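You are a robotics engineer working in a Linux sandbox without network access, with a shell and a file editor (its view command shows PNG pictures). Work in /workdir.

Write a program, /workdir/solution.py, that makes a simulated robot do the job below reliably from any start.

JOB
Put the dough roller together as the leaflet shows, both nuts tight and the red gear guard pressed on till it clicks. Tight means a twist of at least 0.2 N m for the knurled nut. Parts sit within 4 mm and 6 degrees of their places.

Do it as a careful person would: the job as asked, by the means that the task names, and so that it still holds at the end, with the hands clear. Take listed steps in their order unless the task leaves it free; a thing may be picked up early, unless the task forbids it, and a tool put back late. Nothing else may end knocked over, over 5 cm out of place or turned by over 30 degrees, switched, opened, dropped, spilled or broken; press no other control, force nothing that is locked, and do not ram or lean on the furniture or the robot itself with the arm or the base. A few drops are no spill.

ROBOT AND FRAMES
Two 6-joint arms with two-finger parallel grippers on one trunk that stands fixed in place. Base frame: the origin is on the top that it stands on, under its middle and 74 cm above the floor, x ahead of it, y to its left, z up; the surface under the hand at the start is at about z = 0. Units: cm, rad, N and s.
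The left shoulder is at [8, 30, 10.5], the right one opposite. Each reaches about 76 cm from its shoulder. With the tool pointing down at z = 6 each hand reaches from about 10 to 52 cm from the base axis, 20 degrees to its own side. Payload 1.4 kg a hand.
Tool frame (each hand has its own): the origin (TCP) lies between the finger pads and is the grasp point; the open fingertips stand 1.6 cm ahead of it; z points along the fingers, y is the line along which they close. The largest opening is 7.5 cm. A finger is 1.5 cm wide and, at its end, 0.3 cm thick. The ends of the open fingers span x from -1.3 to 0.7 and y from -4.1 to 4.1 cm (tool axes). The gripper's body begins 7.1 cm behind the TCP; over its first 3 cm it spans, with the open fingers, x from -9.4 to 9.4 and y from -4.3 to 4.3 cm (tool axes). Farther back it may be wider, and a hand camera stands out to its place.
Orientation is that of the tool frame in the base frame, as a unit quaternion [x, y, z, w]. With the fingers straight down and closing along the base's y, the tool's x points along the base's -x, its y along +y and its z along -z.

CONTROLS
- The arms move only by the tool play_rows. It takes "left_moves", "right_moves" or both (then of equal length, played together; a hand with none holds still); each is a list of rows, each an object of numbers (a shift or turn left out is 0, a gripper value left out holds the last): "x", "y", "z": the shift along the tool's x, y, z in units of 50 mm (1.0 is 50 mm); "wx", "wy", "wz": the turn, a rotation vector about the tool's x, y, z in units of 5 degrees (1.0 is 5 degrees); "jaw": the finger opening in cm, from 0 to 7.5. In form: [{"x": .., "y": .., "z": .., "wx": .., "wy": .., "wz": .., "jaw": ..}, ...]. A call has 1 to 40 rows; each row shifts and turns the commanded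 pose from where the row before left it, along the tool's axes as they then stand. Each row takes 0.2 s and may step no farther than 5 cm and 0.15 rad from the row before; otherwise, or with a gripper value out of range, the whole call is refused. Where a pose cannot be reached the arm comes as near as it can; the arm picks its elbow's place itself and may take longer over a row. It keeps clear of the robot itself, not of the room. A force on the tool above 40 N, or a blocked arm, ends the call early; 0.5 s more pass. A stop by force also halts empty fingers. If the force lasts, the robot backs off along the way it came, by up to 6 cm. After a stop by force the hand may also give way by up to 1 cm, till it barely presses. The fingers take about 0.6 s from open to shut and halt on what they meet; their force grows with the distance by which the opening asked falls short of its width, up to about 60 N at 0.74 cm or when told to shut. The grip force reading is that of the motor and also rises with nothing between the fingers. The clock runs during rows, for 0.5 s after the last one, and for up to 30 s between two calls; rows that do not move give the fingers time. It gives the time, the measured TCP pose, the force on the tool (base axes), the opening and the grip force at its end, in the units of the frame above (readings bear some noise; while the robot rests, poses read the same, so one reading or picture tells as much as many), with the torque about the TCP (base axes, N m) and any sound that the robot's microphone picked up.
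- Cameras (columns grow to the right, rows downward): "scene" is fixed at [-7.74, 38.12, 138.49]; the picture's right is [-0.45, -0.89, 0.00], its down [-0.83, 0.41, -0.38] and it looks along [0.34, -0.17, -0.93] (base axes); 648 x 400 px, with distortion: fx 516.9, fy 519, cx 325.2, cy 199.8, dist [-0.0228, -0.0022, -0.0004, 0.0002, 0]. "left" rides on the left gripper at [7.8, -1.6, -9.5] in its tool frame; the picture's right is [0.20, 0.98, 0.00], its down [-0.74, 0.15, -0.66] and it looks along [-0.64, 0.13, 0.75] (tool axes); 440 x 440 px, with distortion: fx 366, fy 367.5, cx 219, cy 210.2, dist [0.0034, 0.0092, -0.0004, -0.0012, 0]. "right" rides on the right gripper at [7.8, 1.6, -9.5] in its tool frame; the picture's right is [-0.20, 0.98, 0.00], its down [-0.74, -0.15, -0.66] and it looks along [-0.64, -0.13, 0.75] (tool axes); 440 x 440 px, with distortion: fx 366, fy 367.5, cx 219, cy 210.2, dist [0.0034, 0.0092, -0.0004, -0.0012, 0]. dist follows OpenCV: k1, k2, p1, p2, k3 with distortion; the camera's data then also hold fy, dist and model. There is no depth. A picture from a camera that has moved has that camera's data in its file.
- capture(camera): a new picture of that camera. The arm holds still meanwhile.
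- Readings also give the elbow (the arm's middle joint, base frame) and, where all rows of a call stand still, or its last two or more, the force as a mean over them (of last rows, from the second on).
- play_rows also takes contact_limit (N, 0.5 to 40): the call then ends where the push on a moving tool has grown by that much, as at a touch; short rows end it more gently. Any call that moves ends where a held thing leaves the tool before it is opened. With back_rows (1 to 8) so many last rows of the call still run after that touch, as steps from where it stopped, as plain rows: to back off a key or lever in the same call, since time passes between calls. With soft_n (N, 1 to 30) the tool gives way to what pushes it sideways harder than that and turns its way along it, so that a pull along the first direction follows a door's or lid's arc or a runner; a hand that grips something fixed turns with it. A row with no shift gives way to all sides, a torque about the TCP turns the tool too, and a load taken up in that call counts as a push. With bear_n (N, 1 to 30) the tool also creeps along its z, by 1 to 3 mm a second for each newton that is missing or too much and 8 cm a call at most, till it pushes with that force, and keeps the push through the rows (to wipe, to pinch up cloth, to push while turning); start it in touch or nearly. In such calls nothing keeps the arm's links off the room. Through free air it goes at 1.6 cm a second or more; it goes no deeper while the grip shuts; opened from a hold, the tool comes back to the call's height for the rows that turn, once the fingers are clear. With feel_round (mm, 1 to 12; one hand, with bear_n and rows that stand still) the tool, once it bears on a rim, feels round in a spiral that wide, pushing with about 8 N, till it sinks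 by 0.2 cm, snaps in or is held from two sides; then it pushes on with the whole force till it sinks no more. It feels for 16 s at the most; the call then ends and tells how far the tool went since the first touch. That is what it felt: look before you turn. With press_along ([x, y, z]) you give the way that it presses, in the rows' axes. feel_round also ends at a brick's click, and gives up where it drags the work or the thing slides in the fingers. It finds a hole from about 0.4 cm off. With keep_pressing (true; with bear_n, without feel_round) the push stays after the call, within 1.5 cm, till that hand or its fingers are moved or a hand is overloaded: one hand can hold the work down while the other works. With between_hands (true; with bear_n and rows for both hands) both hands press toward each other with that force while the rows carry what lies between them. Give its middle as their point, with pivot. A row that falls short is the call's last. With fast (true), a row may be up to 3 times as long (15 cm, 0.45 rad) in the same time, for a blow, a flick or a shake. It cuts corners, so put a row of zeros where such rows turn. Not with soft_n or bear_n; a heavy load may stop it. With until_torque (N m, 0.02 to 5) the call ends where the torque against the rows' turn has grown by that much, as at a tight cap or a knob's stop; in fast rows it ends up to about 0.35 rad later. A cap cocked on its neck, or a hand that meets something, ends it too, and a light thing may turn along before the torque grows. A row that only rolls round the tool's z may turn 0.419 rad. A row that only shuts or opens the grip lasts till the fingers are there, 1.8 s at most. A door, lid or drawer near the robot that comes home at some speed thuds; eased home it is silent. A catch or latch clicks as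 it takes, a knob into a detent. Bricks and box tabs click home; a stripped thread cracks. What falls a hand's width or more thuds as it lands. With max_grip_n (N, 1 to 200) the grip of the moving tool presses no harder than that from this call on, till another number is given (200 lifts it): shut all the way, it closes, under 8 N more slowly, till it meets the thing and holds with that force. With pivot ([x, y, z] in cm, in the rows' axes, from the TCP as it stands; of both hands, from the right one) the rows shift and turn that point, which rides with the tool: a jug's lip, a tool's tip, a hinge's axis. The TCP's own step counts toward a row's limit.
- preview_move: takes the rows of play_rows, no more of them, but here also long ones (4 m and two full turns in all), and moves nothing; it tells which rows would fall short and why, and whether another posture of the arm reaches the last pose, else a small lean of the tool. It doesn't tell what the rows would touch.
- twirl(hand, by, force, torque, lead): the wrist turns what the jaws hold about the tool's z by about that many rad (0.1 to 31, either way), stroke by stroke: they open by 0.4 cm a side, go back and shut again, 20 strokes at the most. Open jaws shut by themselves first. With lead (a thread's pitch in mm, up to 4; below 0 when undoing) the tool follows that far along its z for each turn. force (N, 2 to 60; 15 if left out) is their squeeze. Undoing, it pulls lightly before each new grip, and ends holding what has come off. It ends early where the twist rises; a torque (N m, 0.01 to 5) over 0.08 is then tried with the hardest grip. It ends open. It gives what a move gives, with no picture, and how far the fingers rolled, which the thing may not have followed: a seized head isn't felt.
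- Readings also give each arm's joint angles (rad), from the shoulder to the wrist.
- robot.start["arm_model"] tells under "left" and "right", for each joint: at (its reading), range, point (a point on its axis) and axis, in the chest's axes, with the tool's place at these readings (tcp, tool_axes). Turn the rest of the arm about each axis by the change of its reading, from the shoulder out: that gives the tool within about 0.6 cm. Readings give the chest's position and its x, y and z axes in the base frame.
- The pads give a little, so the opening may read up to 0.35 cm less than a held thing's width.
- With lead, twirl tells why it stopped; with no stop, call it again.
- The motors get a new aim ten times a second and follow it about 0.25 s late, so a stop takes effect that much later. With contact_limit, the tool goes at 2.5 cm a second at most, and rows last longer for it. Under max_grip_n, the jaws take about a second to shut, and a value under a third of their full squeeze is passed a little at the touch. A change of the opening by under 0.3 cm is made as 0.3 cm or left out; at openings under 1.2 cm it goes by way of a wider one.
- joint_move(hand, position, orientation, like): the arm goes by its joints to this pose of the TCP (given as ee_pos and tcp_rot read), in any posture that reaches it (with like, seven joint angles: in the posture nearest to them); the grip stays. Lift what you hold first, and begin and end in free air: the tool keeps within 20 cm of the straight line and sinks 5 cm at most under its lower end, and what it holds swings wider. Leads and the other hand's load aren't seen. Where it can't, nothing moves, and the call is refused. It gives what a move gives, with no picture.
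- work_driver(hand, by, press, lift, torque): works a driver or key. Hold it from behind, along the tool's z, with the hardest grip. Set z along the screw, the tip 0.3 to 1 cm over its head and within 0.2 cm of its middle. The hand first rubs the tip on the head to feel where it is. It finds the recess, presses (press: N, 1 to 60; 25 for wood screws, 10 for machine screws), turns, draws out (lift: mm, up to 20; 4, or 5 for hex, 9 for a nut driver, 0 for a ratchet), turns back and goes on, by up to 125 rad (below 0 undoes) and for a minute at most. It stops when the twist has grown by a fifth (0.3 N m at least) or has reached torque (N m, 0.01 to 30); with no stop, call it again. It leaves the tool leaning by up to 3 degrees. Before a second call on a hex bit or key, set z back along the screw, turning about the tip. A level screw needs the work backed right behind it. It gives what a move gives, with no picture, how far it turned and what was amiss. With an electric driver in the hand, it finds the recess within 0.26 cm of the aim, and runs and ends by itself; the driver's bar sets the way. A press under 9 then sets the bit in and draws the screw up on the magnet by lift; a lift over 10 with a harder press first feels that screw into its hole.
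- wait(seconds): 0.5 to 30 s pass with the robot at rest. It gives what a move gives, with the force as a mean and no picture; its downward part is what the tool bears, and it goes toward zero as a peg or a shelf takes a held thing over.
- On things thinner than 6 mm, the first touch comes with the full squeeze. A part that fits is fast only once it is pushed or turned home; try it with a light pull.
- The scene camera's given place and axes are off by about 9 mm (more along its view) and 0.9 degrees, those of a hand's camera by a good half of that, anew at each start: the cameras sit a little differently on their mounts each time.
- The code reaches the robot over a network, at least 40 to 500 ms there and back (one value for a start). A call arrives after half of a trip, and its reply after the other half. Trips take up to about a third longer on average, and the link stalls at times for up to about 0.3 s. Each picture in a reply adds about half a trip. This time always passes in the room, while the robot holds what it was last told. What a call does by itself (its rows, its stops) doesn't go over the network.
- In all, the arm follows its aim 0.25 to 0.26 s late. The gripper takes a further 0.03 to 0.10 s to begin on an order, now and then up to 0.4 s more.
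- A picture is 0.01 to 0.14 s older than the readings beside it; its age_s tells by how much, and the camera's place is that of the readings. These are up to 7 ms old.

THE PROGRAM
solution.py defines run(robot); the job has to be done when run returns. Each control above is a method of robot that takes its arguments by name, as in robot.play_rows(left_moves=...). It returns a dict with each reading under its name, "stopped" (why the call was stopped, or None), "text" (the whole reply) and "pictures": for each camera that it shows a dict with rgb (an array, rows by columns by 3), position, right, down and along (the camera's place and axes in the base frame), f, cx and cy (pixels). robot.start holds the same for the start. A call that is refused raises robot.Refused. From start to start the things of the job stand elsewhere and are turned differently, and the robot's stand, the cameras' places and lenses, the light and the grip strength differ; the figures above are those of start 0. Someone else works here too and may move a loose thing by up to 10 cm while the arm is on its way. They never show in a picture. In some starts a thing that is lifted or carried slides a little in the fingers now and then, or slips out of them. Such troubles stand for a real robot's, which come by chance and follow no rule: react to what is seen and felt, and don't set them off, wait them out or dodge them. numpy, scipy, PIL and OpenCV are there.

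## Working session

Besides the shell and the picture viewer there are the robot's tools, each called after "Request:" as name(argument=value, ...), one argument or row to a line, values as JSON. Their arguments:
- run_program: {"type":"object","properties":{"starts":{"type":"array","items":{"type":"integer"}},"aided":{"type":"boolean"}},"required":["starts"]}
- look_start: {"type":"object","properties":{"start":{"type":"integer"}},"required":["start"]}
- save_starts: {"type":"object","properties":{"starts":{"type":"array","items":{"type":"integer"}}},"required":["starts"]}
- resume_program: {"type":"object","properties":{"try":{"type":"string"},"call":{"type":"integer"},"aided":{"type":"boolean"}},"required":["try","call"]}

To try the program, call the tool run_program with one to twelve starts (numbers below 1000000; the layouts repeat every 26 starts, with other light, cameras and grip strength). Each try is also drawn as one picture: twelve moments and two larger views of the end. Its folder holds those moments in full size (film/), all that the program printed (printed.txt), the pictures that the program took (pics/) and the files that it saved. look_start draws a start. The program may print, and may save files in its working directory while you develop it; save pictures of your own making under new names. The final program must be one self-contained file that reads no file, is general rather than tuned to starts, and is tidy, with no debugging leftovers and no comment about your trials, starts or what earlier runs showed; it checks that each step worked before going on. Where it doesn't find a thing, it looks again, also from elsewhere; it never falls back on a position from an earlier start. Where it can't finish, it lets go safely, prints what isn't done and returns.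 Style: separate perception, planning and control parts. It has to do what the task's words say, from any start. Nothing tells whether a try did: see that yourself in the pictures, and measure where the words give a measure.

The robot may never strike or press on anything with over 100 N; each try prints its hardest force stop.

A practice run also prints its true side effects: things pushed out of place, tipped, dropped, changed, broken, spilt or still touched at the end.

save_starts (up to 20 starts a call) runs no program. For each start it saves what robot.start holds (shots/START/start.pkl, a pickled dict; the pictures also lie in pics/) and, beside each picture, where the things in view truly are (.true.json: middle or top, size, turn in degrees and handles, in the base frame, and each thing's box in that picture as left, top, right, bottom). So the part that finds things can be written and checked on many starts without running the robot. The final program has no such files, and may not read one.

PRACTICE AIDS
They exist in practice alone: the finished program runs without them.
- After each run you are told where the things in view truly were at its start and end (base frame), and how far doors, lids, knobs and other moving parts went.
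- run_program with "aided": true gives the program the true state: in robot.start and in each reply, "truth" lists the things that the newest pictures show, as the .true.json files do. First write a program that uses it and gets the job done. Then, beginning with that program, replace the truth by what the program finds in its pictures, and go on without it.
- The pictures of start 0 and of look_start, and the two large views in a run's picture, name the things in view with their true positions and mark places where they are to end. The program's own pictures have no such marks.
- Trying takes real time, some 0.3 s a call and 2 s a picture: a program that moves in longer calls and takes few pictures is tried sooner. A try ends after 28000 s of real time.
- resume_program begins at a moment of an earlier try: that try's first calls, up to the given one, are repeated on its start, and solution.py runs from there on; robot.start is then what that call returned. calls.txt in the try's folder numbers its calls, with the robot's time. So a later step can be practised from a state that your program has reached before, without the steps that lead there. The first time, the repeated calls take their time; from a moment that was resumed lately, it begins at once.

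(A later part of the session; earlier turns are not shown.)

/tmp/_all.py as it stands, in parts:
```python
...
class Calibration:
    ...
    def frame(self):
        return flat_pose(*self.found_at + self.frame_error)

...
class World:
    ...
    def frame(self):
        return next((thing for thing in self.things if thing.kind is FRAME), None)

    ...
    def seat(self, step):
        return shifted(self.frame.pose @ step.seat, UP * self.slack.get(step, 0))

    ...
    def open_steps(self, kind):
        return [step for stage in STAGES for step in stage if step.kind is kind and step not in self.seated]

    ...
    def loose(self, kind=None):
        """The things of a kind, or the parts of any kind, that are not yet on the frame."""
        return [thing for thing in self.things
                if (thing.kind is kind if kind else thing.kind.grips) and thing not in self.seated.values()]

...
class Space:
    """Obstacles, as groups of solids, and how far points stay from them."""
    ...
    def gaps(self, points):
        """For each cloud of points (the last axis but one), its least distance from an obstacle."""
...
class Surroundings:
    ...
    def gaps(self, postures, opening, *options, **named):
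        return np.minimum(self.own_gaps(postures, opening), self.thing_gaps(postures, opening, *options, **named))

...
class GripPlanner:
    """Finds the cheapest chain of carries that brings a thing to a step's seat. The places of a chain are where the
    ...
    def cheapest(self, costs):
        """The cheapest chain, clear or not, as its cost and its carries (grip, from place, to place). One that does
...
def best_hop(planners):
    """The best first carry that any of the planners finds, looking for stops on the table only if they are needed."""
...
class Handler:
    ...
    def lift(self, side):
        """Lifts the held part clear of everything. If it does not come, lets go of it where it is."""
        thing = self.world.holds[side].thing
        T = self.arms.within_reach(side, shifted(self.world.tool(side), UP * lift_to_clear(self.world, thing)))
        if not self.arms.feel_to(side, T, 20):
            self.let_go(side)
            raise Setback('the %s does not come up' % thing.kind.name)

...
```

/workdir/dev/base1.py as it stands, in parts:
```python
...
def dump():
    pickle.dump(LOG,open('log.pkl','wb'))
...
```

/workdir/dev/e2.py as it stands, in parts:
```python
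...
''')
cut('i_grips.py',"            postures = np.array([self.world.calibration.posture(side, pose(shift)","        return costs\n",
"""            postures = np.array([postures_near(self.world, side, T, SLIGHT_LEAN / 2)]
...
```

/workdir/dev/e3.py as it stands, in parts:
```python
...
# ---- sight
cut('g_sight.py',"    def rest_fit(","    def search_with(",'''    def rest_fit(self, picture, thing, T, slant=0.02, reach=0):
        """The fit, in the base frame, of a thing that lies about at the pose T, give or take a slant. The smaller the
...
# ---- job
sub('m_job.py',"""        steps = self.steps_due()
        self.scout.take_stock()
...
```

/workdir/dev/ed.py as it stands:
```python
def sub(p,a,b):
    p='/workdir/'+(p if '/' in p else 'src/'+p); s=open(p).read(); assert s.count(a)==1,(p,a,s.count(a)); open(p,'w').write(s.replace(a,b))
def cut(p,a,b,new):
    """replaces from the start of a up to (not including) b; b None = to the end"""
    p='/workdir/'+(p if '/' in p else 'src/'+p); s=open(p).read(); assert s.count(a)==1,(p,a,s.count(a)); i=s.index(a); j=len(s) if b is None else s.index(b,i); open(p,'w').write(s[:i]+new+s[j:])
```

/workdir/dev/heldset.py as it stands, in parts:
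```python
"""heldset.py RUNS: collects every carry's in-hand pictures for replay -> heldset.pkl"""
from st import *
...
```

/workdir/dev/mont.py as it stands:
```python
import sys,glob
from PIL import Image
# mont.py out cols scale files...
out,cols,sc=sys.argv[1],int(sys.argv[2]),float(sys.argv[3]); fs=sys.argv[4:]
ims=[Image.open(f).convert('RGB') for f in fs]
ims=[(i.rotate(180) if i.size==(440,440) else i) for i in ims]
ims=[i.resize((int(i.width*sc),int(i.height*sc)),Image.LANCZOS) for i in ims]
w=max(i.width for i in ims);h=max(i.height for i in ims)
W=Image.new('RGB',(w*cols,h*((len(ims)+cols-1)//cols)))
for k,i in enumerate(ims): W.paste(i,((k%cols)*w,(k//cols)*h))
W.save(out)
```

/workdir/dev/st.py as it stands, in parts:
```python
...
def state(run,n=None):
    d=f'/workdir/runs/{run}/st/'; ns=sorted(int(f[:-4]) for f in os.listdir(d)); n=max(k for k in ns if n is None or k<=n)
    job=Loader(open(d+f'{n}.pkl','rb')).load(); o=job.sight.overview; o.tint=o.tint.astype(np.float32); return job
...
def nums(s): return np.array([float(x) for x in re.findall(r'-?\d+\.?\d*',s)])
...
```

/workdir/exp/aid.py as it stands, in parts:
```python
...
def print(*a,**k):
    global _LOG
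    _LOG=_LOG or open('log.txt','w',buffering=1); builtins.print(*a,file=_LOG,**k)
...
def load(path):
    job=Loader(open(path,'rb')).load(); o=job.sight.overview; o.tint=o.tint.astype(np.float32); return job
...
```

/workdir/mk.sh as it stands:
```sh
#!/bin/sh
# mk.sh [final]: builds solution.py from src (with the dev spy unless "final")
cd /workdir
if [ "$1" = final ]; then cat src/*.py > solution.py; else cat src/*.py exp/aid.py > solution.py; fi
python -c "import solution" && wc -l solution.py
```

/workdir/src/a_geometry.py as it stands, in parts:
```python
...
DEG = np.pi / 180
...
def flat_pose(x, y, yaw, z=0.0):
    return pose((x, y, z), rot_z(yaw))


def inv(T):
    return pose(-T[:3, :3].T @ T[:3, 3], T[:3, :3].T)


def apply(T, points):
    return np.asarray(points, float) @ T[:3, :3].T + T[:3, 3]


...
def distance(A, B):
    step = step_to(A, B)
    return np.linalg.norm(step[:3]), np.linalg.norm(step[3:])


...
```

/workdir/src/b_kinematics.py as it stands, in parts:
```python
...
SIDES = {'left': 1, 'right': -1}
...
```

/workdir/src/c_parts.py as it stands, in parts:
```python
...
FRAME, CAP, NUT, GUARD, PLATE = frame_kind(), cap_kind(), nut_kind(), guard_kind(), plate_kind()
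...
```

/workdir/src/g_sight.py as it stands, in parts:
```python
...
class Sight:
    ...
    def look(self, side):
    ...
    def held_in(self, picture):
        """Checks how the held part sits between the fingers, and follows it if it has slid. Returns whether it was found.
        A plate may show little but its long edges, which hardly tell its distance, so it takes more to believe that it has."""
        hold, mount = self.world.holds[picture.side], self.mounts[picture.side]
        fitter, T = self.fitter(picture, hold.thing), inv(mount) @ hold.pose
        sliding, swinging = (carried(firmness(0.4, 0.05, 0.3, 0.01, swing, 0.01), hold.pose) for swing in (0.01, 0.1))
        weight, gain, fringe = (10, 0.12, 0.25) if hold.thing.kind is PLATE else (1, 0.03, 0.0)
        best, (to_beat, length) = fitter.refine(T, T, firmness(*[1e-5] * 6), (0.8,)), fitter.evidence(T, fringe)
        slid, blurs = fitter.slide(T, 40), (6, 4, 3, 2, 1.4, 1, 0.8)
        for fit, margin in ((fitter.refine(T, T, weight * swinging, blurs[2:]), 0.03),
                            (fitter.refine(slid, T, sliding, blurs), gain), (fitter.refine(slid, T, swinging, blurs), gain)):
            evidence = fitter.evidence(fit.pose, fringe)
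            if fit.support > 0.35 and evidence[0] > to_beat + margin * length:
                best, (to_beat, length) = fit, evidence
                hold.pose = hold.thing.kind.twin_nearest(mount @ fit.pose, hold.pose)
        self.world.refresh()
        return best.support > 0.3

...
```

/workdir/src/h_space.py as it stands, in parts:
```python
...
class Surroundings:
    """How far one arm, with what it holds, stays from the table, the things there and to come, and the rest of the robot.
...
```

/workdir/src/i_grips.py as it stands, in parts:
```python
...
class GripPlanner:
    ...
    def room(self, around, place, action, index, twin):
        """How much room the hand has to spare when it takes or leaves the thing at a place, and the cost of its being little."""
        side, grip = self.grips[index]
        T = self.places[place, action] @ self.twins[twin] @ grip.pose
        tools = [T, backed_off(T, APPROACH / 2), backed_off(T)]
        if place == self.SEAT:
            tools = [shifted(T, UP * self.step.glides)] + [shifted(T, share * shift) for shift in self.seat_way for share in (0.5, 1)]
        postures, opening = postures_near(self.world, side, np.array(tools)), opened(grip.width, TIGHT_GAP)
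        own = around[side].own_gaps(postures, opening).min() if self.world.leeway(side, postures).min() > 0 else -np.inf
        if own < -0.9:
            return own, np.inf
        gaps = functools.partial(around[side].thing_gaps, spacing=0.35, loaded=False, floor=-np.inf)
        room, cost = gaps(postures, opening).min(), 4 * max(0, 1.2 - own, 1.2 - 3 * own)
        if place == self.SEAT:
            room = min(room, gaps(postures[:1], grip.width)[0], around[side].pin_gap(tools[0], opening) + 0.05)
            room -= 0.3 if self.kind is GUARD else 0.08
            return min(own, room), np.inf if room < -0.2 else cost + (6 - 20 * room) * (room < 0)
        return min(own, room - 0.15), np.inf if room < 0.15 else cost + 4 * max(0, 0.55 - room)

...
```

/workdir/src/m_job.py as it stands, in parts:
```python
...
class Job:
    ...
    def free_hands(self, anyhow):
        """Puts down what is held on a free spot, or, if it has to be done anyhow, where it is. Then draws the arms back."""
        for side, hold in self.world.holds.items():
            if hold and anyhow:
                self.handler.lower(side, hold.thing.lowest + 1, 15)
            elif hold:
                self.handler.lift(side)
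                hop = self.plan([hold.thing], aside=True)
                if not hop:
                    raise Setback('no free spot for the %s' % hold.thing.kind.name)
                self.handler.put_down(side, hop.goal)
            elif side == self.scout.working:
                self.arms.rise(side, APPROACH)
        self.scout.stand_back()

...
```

View /tmp/m.jpg

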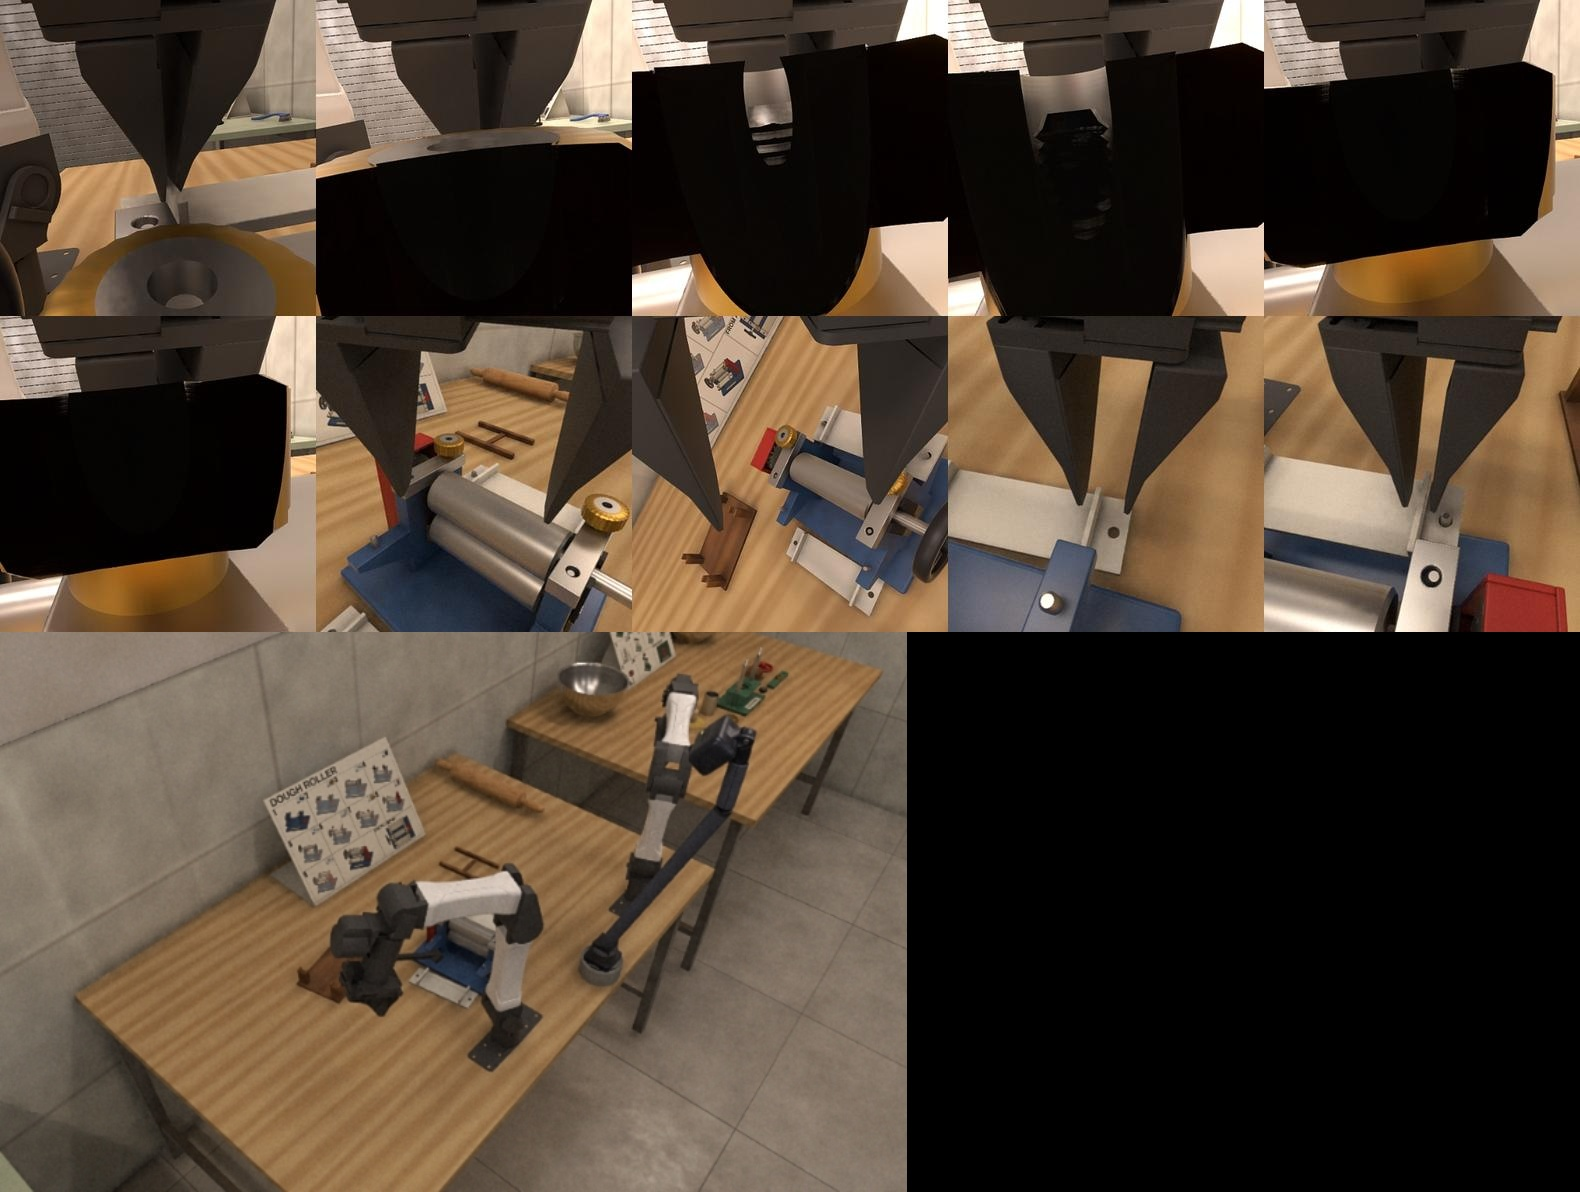

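```bash
cd /workdir; sed -n '/^FINGER_SECTIONS\|^# Sections through/,/^def arm_solids/p' src/b_kinematics.py | cut -c1-170 | head -62; sed -n '/^class Surroundings/,/^def leant/p' src/h_space.py | head -62; python - <<'EOF'
import json,numpy as np
for n in (590,592,594,596,598,600,602,604,605,607,609,612):
    j=json.load(open(f'/workdir/runs/047_start2002/pics/{n}_right.json')); print(n,np.round(j['position'],1),np.round(j['along'],2))
EOF
```

```text
# Sections through a finger: z, its two bounds in x, and its inner and outer face beyond half the opening.
FINGER_SECTIONS = np.array([
    [1.64, -0.405, 0.662, 0.0, 0.28], [0.5, -1.473, 0.667, 0.0, 0.49], [-0.8, -2.627, 0.671, 0.063, 0.697],
    [-2.0, -3.725, 0.676, 0.142, 1.137], [-3.2, -4.803, 0.681, 0.214, 1.651], [-4.4, -6.553, 0.685, 0.299, 2.141],
    [-5.5, -8.583, 0.69, 0.225, 2.653]])


@functools.lru_cache(200)
def fingers(opening):
    solids = []
    for s in (-1, 1):
        rings = [ring([(x, s * (opening / 2 + y)) for x, y in ((x0, y0), (x1, y0), (x1, y1), (x0, y1))], 2, z)
                 for z, x0, x1, y0, y1 in FINGER_SECTIONS]
        solids += [Solid(low, high, 'hand') for low, high in zip(rings, rings[1:])]
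    return Shape(solids, spacing=0.12)


def beam(start, end, half_width):
    """A box around the line between two points."""
    along = unit(np.array(end, float) - start)
    u = unit(np.cross(along, [0.01, 0.02, 1.0]))
    square = half_width * (circle((0, 0), 1.08, 8) @ [u, np.cross(along, u)])
    return Solid(start + square - along * half_width * 0.7, end + square + along * half_width * 0.7, 'arm')


def hand_solids(side, opening):
    """The gripper with its camera, in the tool's axes."""
    y = -1.6 * SIDES[side]
    wide = max(4.3, opening / 2 + 2.7)
    return fingers(round(opening, 1)).solids + [
        box((-9.4, 0.7), (-4.3, 4.3), (-10.1, -6.3), 'hand'), rod((-4.4, 0), 3.4, 2, -20, -10.1, 'hand', sides=8),
        prism([(8.6, -8.5), (6.7, -10.1), (8.3, -12.0), (10.2, -10.4)], 1, y - 1.5, y + 1.5, 'hand'),
        beam(np.array([-2, 0, -13.5]), np.array([7, y, -11.2]), 1.0)
    ] + [box((-9.2, 0.7), (s * opening / 2, s * wide), (-7.1, -5.5), 'hand') for s in BOTH]


def arm_solids(side, q, opening):
class Surroundings:
    """How far one arm, with what it holds, stays from the table, the things there and to come, and the rest of the robot.
    With `alone`, the other arm is taken to be out of the way. The fingertips may graze the base to take a part off it."""

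    def __init__(self, world, side, without=(), alone=False, to_come=()):
        self.world, self.side, self.hold = world, side, world.holds[side]
        self.other = None if alone else world.postures[other_side(side)]
        bulks = {thing: thing.bulk for thing in (*world.things, *to_come) if thing not in without and not world.is_held(thing)}
        if any(map(world.is_on_base, without)):
            bulks[world.frame][0] = bulks[world.frame][0].moved(pose(-0.4 * UP))
        self.space = Space(bulks.values())

    def own_gaps(self, postures, opening):
        """How far the hand and wrist stay from the zones that the robot keeps clear."""
        tools, joints = chain(self.side, postures)
        balls = hand_balls(self.side, round(opening, 1))
        ahead = turns(2, -SIDES[self.side] * postures[:, 0]) @ turns(1, postures[:, 1:4].sum(1) - np.pi) @ [6.5, 0, 0]
        points = np.hstack([placed(balls[:, :3], tools), joints[:, 2:], (joints[:, 3] + ahead)[:, None]])
        return (body_gaps(points, self.side, postures, self.other) - np.r_[balls[:, 3], 3.3, 3.55, 3.7]).min(-1)

    def gaps(self, postures, opening, *options, **named):
        return np.minimum(self.own_gaps(postures, opening), self.thing_gaps(postures, opening, *options, **named))

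    def pin_gap(self, T, opening):
        """How far the hand at the tool pose T stays from the frame's pins, which are thin enough to slip through its skin."""
        axes = [(x, y, z) for x, y, low, high in PINS for z in np.linspace(low, high - PIN_RADIUS, 6)]
        points = apply(inv(T) @ self.world.frame.pose, axes)
        return min(solid.depth(points).min() for solid in hand_solids(self.side, opening)) - PIN_RADIUS

    def thing_gaps(self, postures, opening, spacing=0.9, loaded=True, floor=0.0):
        tools, joints = self.world.calibration.true_tool(self.side, postures), chain(self.side, postures)[1]
        hand, gaps = placed(hand_skin(self.side, round(opening, 1), spacing), tools), []
        if self.hold and loaded:
            part = placed(part_skin(self.hold.thing.kind, spacing), tools @ self.hold.pose)
            hand = np.hstack([hand, part])
            gaps.append(body_gaps(part[:, ::5], self.side, postures, self.other).min(-1) + 0.5)
        shares = np.array([0.7, 1, 1.2, 1.4, 1.6, 1.8, 2, 2.5, 3])
        link = np.minimum(shares.astype(int), 2)
        axis = joints[:, link] + (shares - link)[:, None] * (joints[:, link + 1] - joints[:, link])
        arm = (axis[:, :, None] + 4.0 * SPHERE).reshape(len(postures), -1, 3)
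        return np.min(gaps + [self.space.gaps(hand), self.space.gaps(arm), hand[..., 2].min(-1) - floor], 0)


LEANS = np.r_[np.arange(0, 6, 0.5), np.arange(6, 62, 2)] * DEG
LEAST_LEEWAY, SLIGHT_LEAN = 0.02, 3.5 * DEG


def leant(side, poses, about, angles):
590 [46.7 -9.1  7.4] [ 0.96  0.12 -0.26]
592 [19.2 11.  16.3] [ 0.04  0.97 -0.24]
594 [19.4 10.9 14.3] [ 0.04  0.97 -0.24]
596 [19.4 10.8 14.9] [ 0.04  0.97 -0.22]
598 [19.4 10.9 14.3] [ 0.04  0.98 -0.22]
600 [19.4 10.9 14.2] [ 0.04  0.97 -0.22]
602 [19.3 10.8 14.2] [ 0.04  0.98 -0.21]
604 [19.5 11.1 14.3] [ 0.04  0.98 -0.21]
605 [19.5 11.1 14.3] [ 0.04  0.98 -0.21]
607 [19.4 10.7 15.3] [ 0.04  0.97 -0.22]
609 [19.5 10.6 14.3] [ 0.04  0.98 -0.22]
612 [19.4 10.5 14.3] [ 0.04  0.98 -0.22]
```

```bash
cd /workdir/dev; python heldset.py 036 038 043 044 045; cat > _t.py <<'EOF'
from st import *
SET=pickle.load(open('heldset.pkl','rb')); rows=[]
for c in SET:
    if not c['final']: continue
    l=[l for l in open(f'/workdir/runs/{c["run"]}/log.txt',errors='ignore') if l.startswith(f'== #{c["n"]} ') and 'carry' in l][0]
    to=nums(l[l.index(' to '):l.index('grip')]); P=flat_pose(to[0],to[1],to[3]*DEG,to[2]); T=P@inv(c['G'])
    try: job=state(c['run'],c['n'])
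    except Exception as e: continue
    w=job.world
    sp=Space([w.frame.bulk]+[t.bulk for t in w.seated.values()])
    eye=np.array([7.8,-1.6*SIDES[c['side']],-9.5]); g=[]
    for a,b in ((0.1,0.5),(0.5,0.8)):
        g.append(float(sp.gaps(apply(T,eye*(1-np.linspace(a,b,12))[:,None]))))
    rows.append((c['name'],g,len(c['shots']),c['ok'],c['run'][:3]+'_'+c['run'][9:],c['n'],c['lean'],c.get('why','')))
pickle.dump(rows,open('/tmp/los.pkl','wb'))
for name in sorted({r[0] for r in rows}):
    rs=[r for r in rows if r[0]==name]; print(name,len(rs),'near<0.6:',sum(r[1][0]<0.6 for r in rs),'far<0.1:',sum(r[1][1]<0.1 for r in rs),'fails',sum(not r[3] and 'slipped' not in r[7] for r in rs))
    for r in rs:
        if r[1][0]<0.6 or name=='plate' and (r[1][1]<0.3 or not r[3]): print('    ',np.round(r[1],1),r[2:6],'L%.0f'%r[6],r[7])
EOF
python _t.py 2>&1 | cut -c1-150 | head -70
```

```text
691 4627
cap 91 near<0.6: 0 far<0.1: 0 fails 3
guard 49 near<0.6: 0 far<0.1: 0 fails 8
handwheel roll 45 near<0.6: 0 far<0.1: 0 fails 0
nut 90 near<0.6: 0 far<0.1: 0 fails 3
plain roll 43 near<0.6: 38 far<0.1: 0 fails 0
     [0.5 1.4] (13, True, '036_101', 138) L10 
     [0.5 1.5] (8, True, '036_102', 98) L10 
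     [0.5 1.4] (9, True, '036_109', 250) L10 
     [0.5 1.4] (8, True, '036_55', 137) L10 
     [0.5 1.5] (9, True, '036_69', 80) L10 
     [0.5 1.4] (10, True, '036_73', 149) L10 
     [0.5 1.5] (8, True, '036_79', 88) L10 
     [0.5 1.4] (21, True, '038_127', 75) L10 
     [0.5 1.5] (22, True, '038_135', 70) L10 
     [0.5 1.5] (8, True, '038_56', 88) L10 
     [0.6 1.6] (8, True, '038_59', 75) L10 
     [0.5 1.5] (8, True, '038_63', 75) L10 
     [0.5 1.5] (8, True, '038_64', 86) L10 
     [0.3 0.5] (9, True, '038_71', 95) L30 
     [0.5 1.4] (8, True, '038_72', 218) L10 
     [0.5 1.4] (8, True, '043_1031', 70) L10 
     [0.5 1.5] (8, True, '043_1032', 116) L10 
     [0.5 1.5] (8, True, '043_1065', 81) L10 
     [0.5 1.5] (8, True, '043_65', 57) L10 
     [0.5 1.5] (8, True, '043_72', 115) L10 
     [0.5 1.4] (8, True, '043_78', 69) L10 
     [0.5 1.5] (8, True, '043_80', 156) L10 
     [0.5 1.5] (16, True, '044_109', 92) L10 
     [0.5 1.5] (9, True, '044_135', 66) L10 
     [0.5 1.5] (11, True, '044_153', 78) L10 
     [0.5 1.5] (9, True, '044_161', 62) L10 
     [0.5 1.4] (8, True, '044_67', 69) L10 
     [0.5 1.4] (8, True, '044_70', 97) L10 
     [0.5 1.5] (8, True, '044_74', 101) L10 
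     [0.5 1.5] (8, True, '044_77', 64) L10 
     [0.5 1.5] (8, True, '044_94', 71) L10 
     [0.5 1.5] (24, True, '045_109', 58) L10 
     [0.5 1.5] (9, True, '045_135', 67) L10 
     [0.5 1.5] (9, True, '045_153', 64) L10 
     [0.5 1.4] (23, True, '045_179', 72) L10 
     [0.5 1.5] (9, True, '045_187', 67) L10 
     [0.5 1.5] (8, True, '045_62', 97) L10 
     [0.5 1.4] (8, True, '045_67', 63) L10 
plate 83 near<0.6: 24 far<0.1: 21 fails 2
     [-0.3  0.2] (6, True, '036_101', 706) L36 
     [0.4 0.1] (5, True, '036_102', 573) L20 
     [-0.9  0.1] (5, True, '036_109', 1226) L40 
     [1.4 0.1] (5, True, '036_55', 540) L10 
     [ 0.5 -0. ] (4, True, '036_73', 732) L0 
     [0.3 0. ] (9, True, '036_73', 753) L20 
     [1.4 0.3] (28, True, '036_86', 483) L10 
     [-0.3  0.2] (4, True, '038_127', 669) L36 
     [-0.4 -0.2] (10, True, '038_56', 570) L32 
     [ 0.5 -0.1] (5, True, '038_59', 456) L0 
     [ 0.5 -0.1] (7, True, '038_63', 517) L0 
     [0.3 0. ] (7, True, '038_71', 666) L20 
     [0.5 0. ] (5, True, '038_72', 714) L0 
     [-0.4 -0.2] (10, True, '043_78', 497) L36 
     [-0.  -0.4] (9, True, '043_80', 578) L10 
     [-0.9  0.1] (5, True, '044_109', 916) L40 
     [-0.9  0. ] (11, False, '044_135', 865) L40 the plate is not to be seen on the frame
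     [-0.9  0.1] (7, True, '044_161', 767) L40 
     [-0.9  0. ] (35, False, '045_109', 928) L40 the plate does not go in
     [-0.9 -0. ] (6, True, '045_109', 1030) L40 
     [-0.9  0. ] (5, True, '045_135', 856) L40 
     [-0.3  0.2] (6, True, '045_153', 607) L36 
     [-0.3  0.2] (7, True, '045_179', 706) L36 
     [-0.9  0. ] (7, True, '045_187', 853) L40 
     [ 0.5 -0.1] (5, True, '045_58', 611) L0 
     [-0.  -0.4] (4, True, '045_66', 521) L10 
```

```bash
cd /workdir/dev; grep -n "^class Space" -A22 ../src/h_space.py | cut -c1-150; grep -n "SIDES =" ../src/*.py; cat > _t.py <<'EOF'
from st import *
import multiprocessing as mp
old=GripPlanner.room; K=[0]
def los(side): return np.linspace(0.5,0.9,12)[:,None]*[7.8,-1.6*SIDES[side],-9.5]
def room(self,around,place,action,index,twin):
    r,c=old(self,around,place,action,index,twin)
    if place==self.SEAT and np.isfinite(c):
        side,grip=self.grips[index]; T=self.places[place,action]@self.twins[twin]@grip.pose
        c+=K[0]*max(0,0.2-around[side].space.gaps(apply(T,los(side))))
    return r,c
GripPlanner.room=room
def one(a):
    run,n=a; out=f'{run} {n}'
    for k in (0,8):
        K[0]=k; job=state(run.replace('_','_start'),n); w=job.world
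        things=w.loose(PLATE)
        steps=w.open_steps(PLATE)
        for step in steps:
            ps=[GripPlanner(w,t,step,functools.partial(job.dislike,PLATE)) for t in things]; hop=best_hop(ps)
            if not hop: out+=f'\n   k{k} none'; continue
            p=[p for p in ps if p.thing is hop.thing][0]; tot,ch=p.cheapest(p.costs.min(-1)); i=ch[-1][0]; side,g=p.grips[i]; tw=p.costs[1,1,i].argmin(); T=p.places[1,1]@p.twins[tw]@g.pose
            out+=f'\n   k{k} y{step.seat[1,3]:+.0f} cost {hop.cost:.1f} hops {len(ch)} {side} L{np.degrees(np.arccos(abs(T[2,2]))):.0f} w{g.width} seatcost {p.costs[1,1,i].min():.1f} los {p.now[side].space.gaps(apply(T,los(side))):.1f}'
    return out
with mp.Pool(2) as P:
    for o in P.map(one,[('043_78',497),('038_56',570),('045_153',607),('045_135',856),('043_80',578),('045_66',521),('045_58',611),('038_71',666)],1): print(o)
EOF
python _t.py
```

```text
45:class Space:
46-    """Obstacles, as groups of solids, and how far points stay from them."""
47-
48-    FAR = 3.0
49-
50-    def __init__(self, groups):
51-        self.groups = []
52-        for solids in groups:
53-            bounds = np.array([[solid.corners.min(0), solid.corners.max(0)] for solid in solids]) + [[-self.FAR], [self.FAR]]
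54-            self.groups.append((bounds[:, 0].min(0), bounds[:, 1].max(0), list(zip(solids, bounds))))
55-
56-    def gaps(self, points):
57-        """For each cloud of points (the last axis but one), its least distance from an obstacle."""
58-        flat = points.reshape(-1, 3)
59-        gap, low, high = np.full(len(flat), self.FAR), flat.min(0), flat.max(0)
60-        for group_low, group_high, members in self.groups:
61-            if (group_low < high).all() and (group_high > low).all():
62-                near = np.flatnonzero(((flat > group_low) & (flat < group_high)).all(1))
63-                some = flat[near]
64-                for solid, (solid_low, solid_high) in members if len(near) else ():
65-                    inside = ((some > solid_low) & (some < solid_high)).all(1)
66-                    gap[near[inside]] = np.minimum(gap[near[inside]], solid.depth(some[inside]))
67-        return gap.reshape(points.shape[:-1]).min(-1)
../src/b_kinematics.py:7:SIDES = {'left': 1, 'right': -1}
043_78 497
   k0 y+7 cost 8.7 hops 1 right L36 w0.4 seatcost 0.9 los -0.4
   k8 y+7 cost 9.6 hops 2 left L0 w0.4 seatcost 0.0 los 2.3
038_56 570
   k0 y+7 cost 6.4 hops 1 left L32 w0.4 seatcost 0.0 los -0.4
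   k8 y+7 cost 7.1 hops 1 left L27 w0.4 seatcost 0.0 los 0.3
045_153 607
   k0 y-7 cost 8.0 hops 1 right L36 w0.4 seatcost 1.1 los -0.3
   k8 y-7 cost 9.8 hops 1 right L32 w0.4 seatcost 3.6 los 0.3
045_135 856
   k0 y-7 cost 20.0 hops 1 left L40 w0.4 seatcost 10.7 los -0.8
   k8 y-7 cost 26.2 hops 1 left L37 w0.4 seatcost 17.5 los -0.4
043_80 578
   k0 y-7 cost 3.2 hops 1 left L10 w0.4 seatcost 0.0 los -0.0
   k0 y+7 cost 3.3 hops 1 left L10 w0.4 seatcost 0.0 los 3.0
   k8 y-7 cost 3.3 hops 1 left L10 w0.4 seatcost 0.0 los 0.5
   k8 y+7 cost 3.3 hops 1 left L10 w0.4 seatcost 0.0 los 3.0
045_66 521
   k0 y-7 cost 3.6 hops 1 right L10 w0.4 seatcost 0.0 los 1.0
   k0 y+7 cost 3.9 hops 1 right L10 w0.4 seatcost 0.0 los 3.0
   k8 y-7 cost 3.6 hops 1 right L10 w0.4 seatcost 0.0 los 1.0
   k8 y+7 cost 3.9 hops 1 right L10 w0.4 seatcost 0.0 los 3.0
045_58 611
   k0 y-7 cost 2.5 hops 1 left L0 w0.4 seatcost 0.0 los 0.5
   k0 y+7 cost 2.5 hops 1 left L0 w0.4 seatcost 0.0 los 1.7
   k8 y-7 cost 2.5 hops 1 left L0 w0.4 seatcost 0.0 los 0.5
   k8 y+7 cost 2.5 hops 1 left L0 w0.4 seatcost 0.0 los 1.7
038_71 666
   k0 y-7 cost 3.7 hops 1 left L20 w0.4 seatcost 0.2 los 0.4
   k8 y-7 cost 3.7 hops 1 left L20 w0.4 seatcost 0.2 los 0.4
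```

```bash
cd /workdir/dev; cat > _t.py <<'EOF'
from st import *
SET=pickle.load(open('heldset.pkl','rb')); rows=pickle.load(open('/tmp/los.pkl','rb')); tiles=[]
keys={(r[4],r[5]) for r in rows if r[0]=='plate' and r[1][0]<0.1}
for c in SET:
    if (c['run'][:3]+'_'+c['run'][9:],c['n']) not in keys: continue
    l=[l for l in open(f'/workdir/runs/{c["run"]}/log.txt',errors='ignore') if l.startswith(f'== #{c["n"]} ') and 'carry' in l][0]
    to=nums(l[l.index(' to '):l.index('grip')]); P=flat_pose(to[0],to[1],to[3]*DEG,to[2]); T=P@inv(c['G'])
    w=state(c['run'],c['n']).world; sp=Space([w.frame.bulk]+[t.bulk for t in w.seated.values()])
    eye=np.array([7.8,-1.6*SIDES[c['side']],-9.5])
    print(c['run'][:3]+'_'+c['run'][9:],'L%.0f'%c['lean'],' '.join('%.1f'%sp.gaps(apply(T,eye*(1-d/12.4))[None]) for d in range(0,10)))
    if c['run'][9:] in ('78','56','153','187','80'): tiles+=[cv2.resize(cv2.imread(c['shots'][k]['file']),(300,300)) for k in (1,-1)]
cv2.imwrite('/tmp/m.jpg',np.vstack([np.hstack(tiles[i::2]) for i in (0,1)]))
EOF
python _t.py
```

```text
036_101 L36 1.6 1.5 1.3 0.5 -0.1 -0.3 0.1 0.7 0.7 1.1
036_109 L40 1.5 1.4 0.7 -0.2 -0.8 -0.8 -0.1 0.6 0.8 1.0
038_127 L36 1.6 1.4 1.3 0.5 -0.1 -0.3 0.0 0.6 0.7 1.0
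038_56 L32 0.9 0.0 -0.3 -0.0 0.3 -0.0 -0.2 -0.1 0.1 0.2
043_78 L36 1.3 0.3 -0.1 -0.0 -0.3 -0.4 -0.2 -0.1 0.1 0.3
043_80 L10 3.0 3.0 2.7 2.1 1.4 0.8 0.1 -0.4 0.2 0.2
044_109 L40 1.5 1.4 0.7 -0.2 -0.8 -0.8 -0.1 0.6 0.8 1.0
044_135 L40 1.6 1.4 0.7 -0.1 -0.8 -0.8 -0.2 0.7 0.8 1.0
044_161 L40 1.6 1.5 0.7 -0.2 -0.8 -0.8 -0.1 0.7 0.8 1.1
045_109 L40 1.6 1.4 0.7 -0.1 -0.8 -0.8 -0.2 0.7 0.8 1.0
045_109 L40 1.6 1.5 0.7 -0.1 -0.8 -0.8 -0.2 0.7 0.8 1.0
045_135 L40 1.6 1.5 0.7 -0.2 -0.8 -0.8 -0.1 0.7 0.8 1.1
045_153 L36 1.6 1.5 1.3 0.5 -0.1 -0.3 0.1 0.7 0.7 1.1
045_179 L36 1.6 1.5 1.3 0.5 -0.1 -0.3 0.1 0.7 0.7 1.1
045_187 L40 1.5 1.4 0.7 -0.2 -0.8 -0.8 -0.1 0.6 0.8 1.0
045_66 L10 3.0 3.0 2.7 2.1 1.4 0.8 0.1 -0.4 0.2 0.2
```

View /tmp/m.jpg

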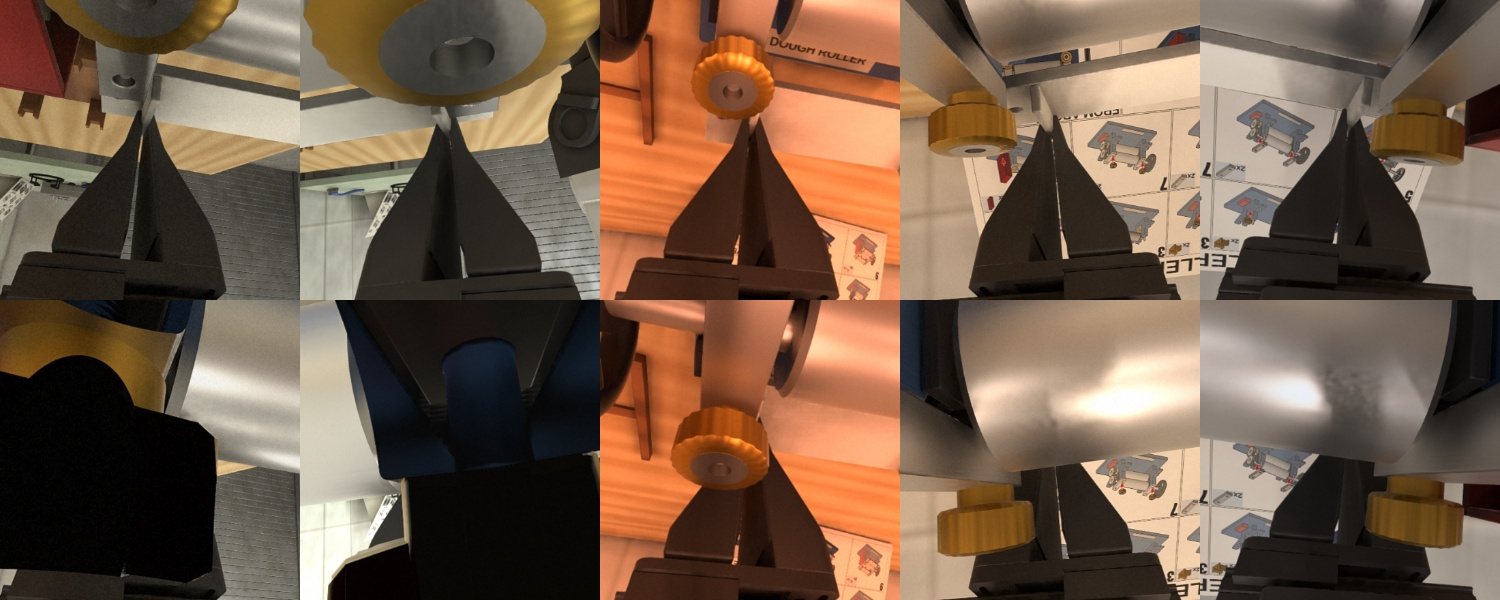

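```bash
cd /workdir/dev; cat > _e.py <<'EOF'
from ed import *
sub('h_space.py','''    def thing_gaps(self, postures''','''    def blindness(self, T):
        """The cost of something standing right before the camera at the tool pose T, or farther on toward the fingertips."""
        sight = np.multiply.outer((0.84, 0.64, 0.44), [(7.8, -1.6 * SIDES[self.side], -9.5)])
        return (self.space.gaps(apply(T, sight)) < (0.4, 0, 0)) @ (4, 1.2, 0.6)

    def thing_gaps(self, postures''')
sub('i_grips.py','''            room -= 0.3 if self.kind is GUARD else 0.08
            return min(own, room), np.inf if room < -0.2 else cost + (6 - 20 * room) * (room < 0)''','''            room -= 0.3 if self.kind is GUARD else 0.08
            return min(own, room), np.inf if room < -0.2 else cost + around[side].blindness(T) + (6 - 20 * room) * (room < 0)''')
EOF
python _e.py; cat > _t.py <<'EOF'
from st import *
SET=pickle.load(open('heldset.pkl','rb')); C=collections.Counter()
for c in SET:
    if not c['final']: continue
    l=[l for l in open(f'/workdir/runs/{c["run"]}/log.txt',errors='ignore') if l.startswith(f'== #{c["n"]} ') and 'carry' in l][0]
    to=nums(l[l.index(' to '):l.index('grip')]); P=flat_pose(to[0],to[1],to[3]*DEG,to[2]); T=P@inv(c['G'])
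    try: w=state(c['run'],c['n']).world
    except Exception: continue
    b=Surroundings(w,c['side'],w.loose(),True).blindness(T); C[c['name'],round(float(b),1)]+=1
print(sorted(C.items()))
EOF
python _t.py; cd ..; awk '/carry guard.*final/{p=1} p&&/held/{h=$1} p&&/off z/{print h,$0} /Setback/{if(p) exit}' runs/045_start187/log.txt | cut -c1-70 | sed -n '2p;5p;9p;14p;19p;24p;30p'
```

```text
[(('cap', 0.0), 91), (('guard', 0.0), 49), (('handwheel roll', 0.0), 45), (('nut', 0.0), 90), (('plain roll', 0.0), 43), (('plate', 0.0), 67), (('plate', 0.6), 2), (('plate', 1.2), 12), (('plate', 4.6), 1), (('plate', 5.8), 1), (('short bearing', 0.0), 80), (('short bearing', 0.6), 19), (('tall bearing', 0.0), 88)]
#636      off z3.7 [-0.06  0.11 -0.22] 0.5deg frame 0.72/65 F [5.7 1.1
#642      off z3.7 [ 1.28  0.   -0.61] 1.4deg frame 0.74/51 F [3.1 1. 
#650      off z3.7 [1.37 0.1  0.07] 1.3deg frame 0.76/46 F [-4.9  1.5 
#660      off z3.7 [ 0.35 -0.4  -0.48] 1.2deg frame 0.79/54 F [0.1 0. 
#670      off z2.0 [-0.02 -0.25  0.62] 0.6deg frame 0.72/82 F [2.6 0.2
#680      off z2.0 [ 0.16 -0.52  0.46] 2.3deg frame 0.81/78 F [5.4 0.7
#692      off z2.0 [ 0.08 -0.23  0.69] 0.5deg frame 0.81/74 F [ 4.  -0
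```

```bash
cd /workdir/dev; cat > _e.py <<'EOF'
from ed import *
sub('h_space.py','(0.84, 0.64, 0.44)','(0.84, 0.64)')
sub('h_space.py','< (0.4, 0, 0)) @ (4, 1.2, 0.6)','< (0.4, 0)) @ (4, 1.2)')
EOF
python _e.py; cd ../runs/045_start187/ov; python ../../../dev/mont.py /tmp/m.jpg 3 0.6 636.jpg 642.jpg 650.jpg 660.jpg 680.jpg 692.jpg; cd /workdir; sed -n '/^def frame_kind/,/^def bearing_kind/p' src/c_parts.py | cut -c1-170; sed -n '/^def roll_kind/,/^def cap_kind/p' src/c_parts.py | cut -c1-170 | head -12
```

```text
def frame_kind():
    solids = [box((-9.89, 12.39), (-8.39, 8.39), (0.16, 1.38), 'blue'), box((9.0, 11.04), (-2.15, 2.15), (1.38, BLOCK_TOP), 'red')]
    for x in (-UPRIGHT_X, UPRIGHT_X):
        xs = (x - 0.776, x + 0.776)
        solids.append(box(xs, (-3.565, 3.565), (1.38, 4.48), 'blue'))
        for s in BOTH:
            wing = [(s * 3.565, 4.07), (s * 3.565, WING_TOP), (s * 8.775, WING_TOP), (s * 8.775, 6.7)]
            solids += [box(xs, (s * 1.338, s * 3.565), (4.48, UPRIGHT_TOP), 'blue'), prism(wing, 0, *xs, 'blue')]
    solids += [rod((x, y), PIN_RADIUS, 2, low, high, 'steel', sides=12) for x, y, low, high in PINS]
    label = ring([(-5.04, -8.03), (5.04, -8.03), (5.04, -6.0), (-5.04, -6.0)], 2, 1.38)
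    return Kind('frame', Shape(solids, [label], 0.25))


def bearing_kind(name, height, paint, tips):
def roll_kind(name, wheel):
    solids = [rod((0, 0), 2.0, 0, -5.58, 5.58, 'steel', sides=32), rod((0, 0), 2.2, 0, 9.4, 10.4, 'white'),
              rod((0, 0), 0.6, 0, -11.7 if wheel else -8.6, 9.4, 'steel', sides=16)]
    solids += [rod((0, 0), 2.0, 0, s * 5.58, s * 5.78, 'steel', 1.8, sides=32) for s in BOTH]
    if wheel:
        solids.append(rod((0, 0), 3.92, 0, -12.75, -11.7, 'black', sides=32))
    grips = [grip for x in (0, -1.2, 1.2, -2.4, 2.4) for grip in grips_at((x, 0, -1.0), Y, -Z, 4.0, 0.25 * x * x)]
    twins = [pose(R=rot_x(a * DEG)) for a in (0, 15, -15, 30, -30, 45, -45)]
    shape = Shape(solids)
    return Kind(name, shape, 1, twins, lying(shape, rot_y((4.4 if wheel else -0.7) * DEG)), grips, usual=[pose((0, 0, 4.6))], round_about=0)
```

View /tmp/m.jpg

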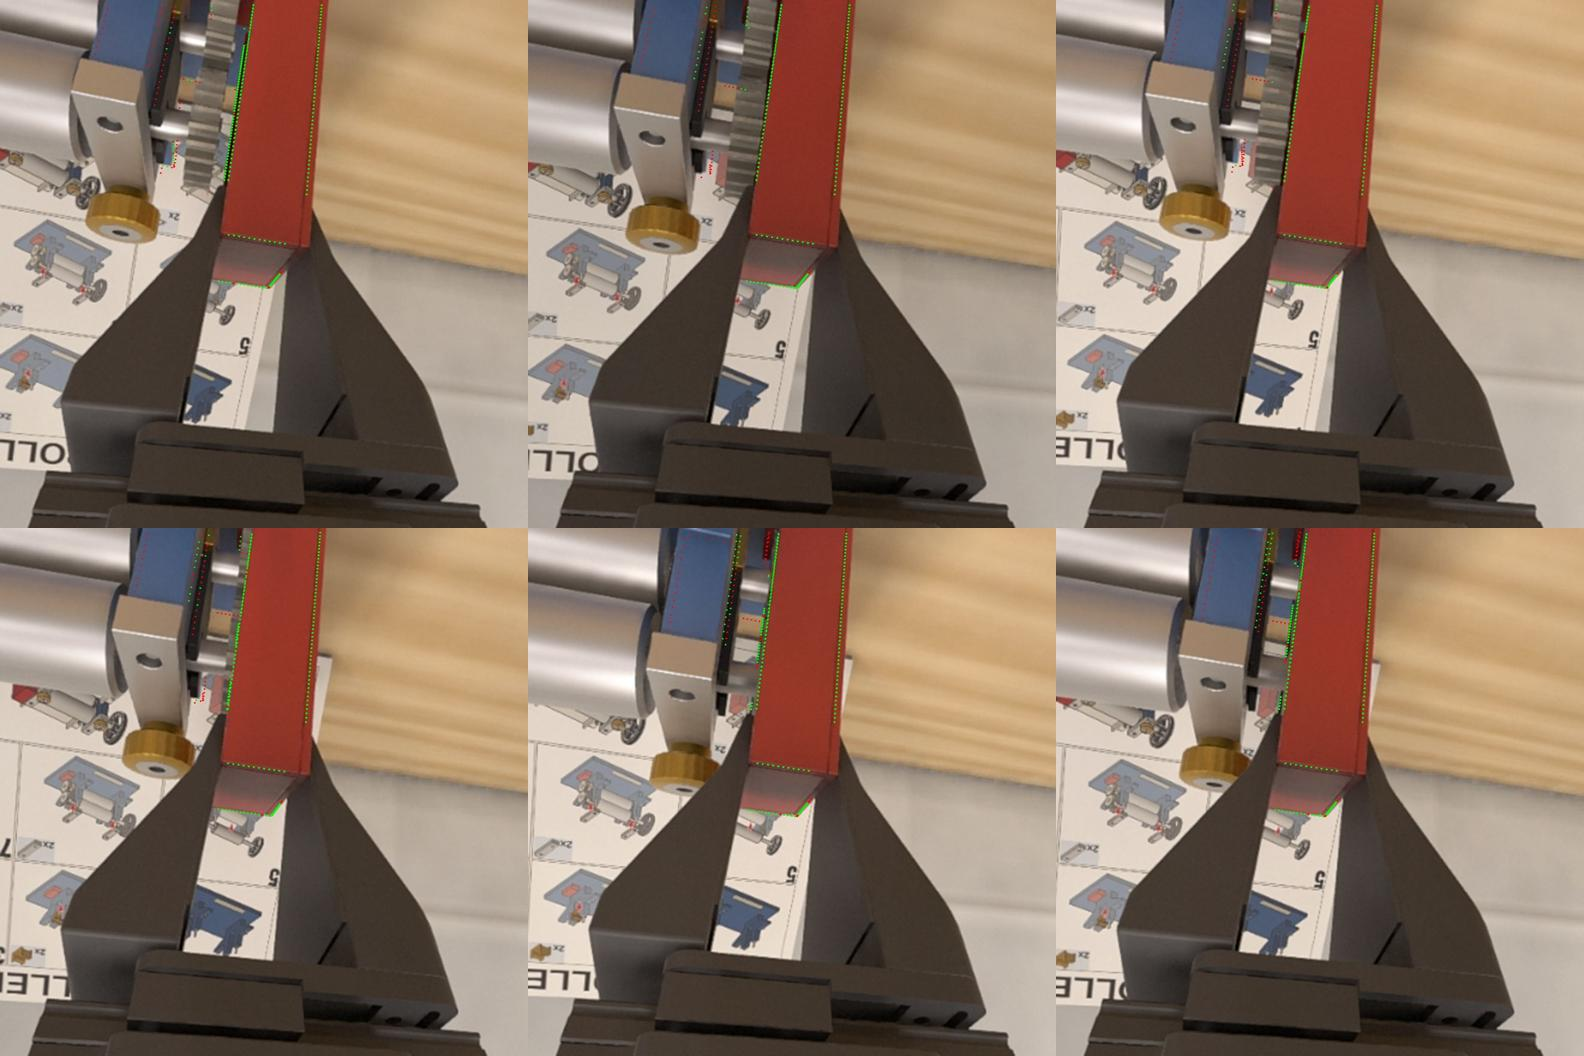

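```bash
cd /workdir/dev; python heldset.py 045; rm -f /tmp/rep_*; python replay.py old plate,bearing,guard; mv /tmp/rep_old.pkl /tmp/rep_before.pkl; cat > _e.py <<'EOF'
from ed import *
sub('g_sight.py','to_beat + margin * length:','to_beat + margin * max(length, 100):')
sub('m_job.py','''                self.handler.lift(side)
''','''                self.handler.lift(side)
                self.sight.held_in(self.sight.look(side))
''')
EOF
python _e.py; python replay.py old plate,bearing,guard; cat > _t.py <<'EOF'
from st import *
SET=pickle.load(open('heldset.pkl','rb')); R=pickle.load(open(f'/tmp/rep_old.pkl','rb')); B=pickle.load(open(f'/tmp/rep_before.pkl','rb'))
for c in SET:
    k=(c['run'],c['n'])
    if k not in R: continue
    d=np.array([distance(x[0],y[0]) for x,y in zip(R[k],B[k])])
    if d[:,0].max()>0.15 or d[:,1].max()>1.5*DEG: print(k,c['name'],'L%.0f'%c['lean'],c['ok'],'\n   before',np.round([distance(x[0],c['G'])[0] for x in B[k]],1),'\n   now   ',np.round([distance(x[0],c['G'])[0] for x in R[k]],1))
EOF
python _t.py
```

```text
153 1052
('045_start109', 37) short bearing L40 True 
   before [0.1 0.1 0.1 0.1 0.1] 
   now    [0.1 0.1 0.1 0.1 0.1]
('045_start109', 928) plate L40 False 
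   before [0.2 0.4 0.4 0.4 0.4 0.4 0.4 1.  1.  0.8 0.8 0.8 1.  1. ] 
   now    [0.2 0.4 0.4 0.4 0.4 0.4 0.4 0.4 0.4 0.4 0.4 0.4 0.4 0.4]
('045_start179', 46) short bearing L30 True 
   before [0.2 0.2 0.2 0.2 0.2 0.3 0.2] 
   now    [0.2 0.2 0.2 0.2 0.2 0.3 0.3]
('045_start66', 521) plate L10 True 
   before [0.3 0.3 0.3 0.2] 
   now    [0.3 0.3 0.3 0.3]
```

```bash
cd /workdir; ./mk.sh; mkdir -p old/src_048; cp src/*.py old/src_048/
```

```text
2950 solution.py
```

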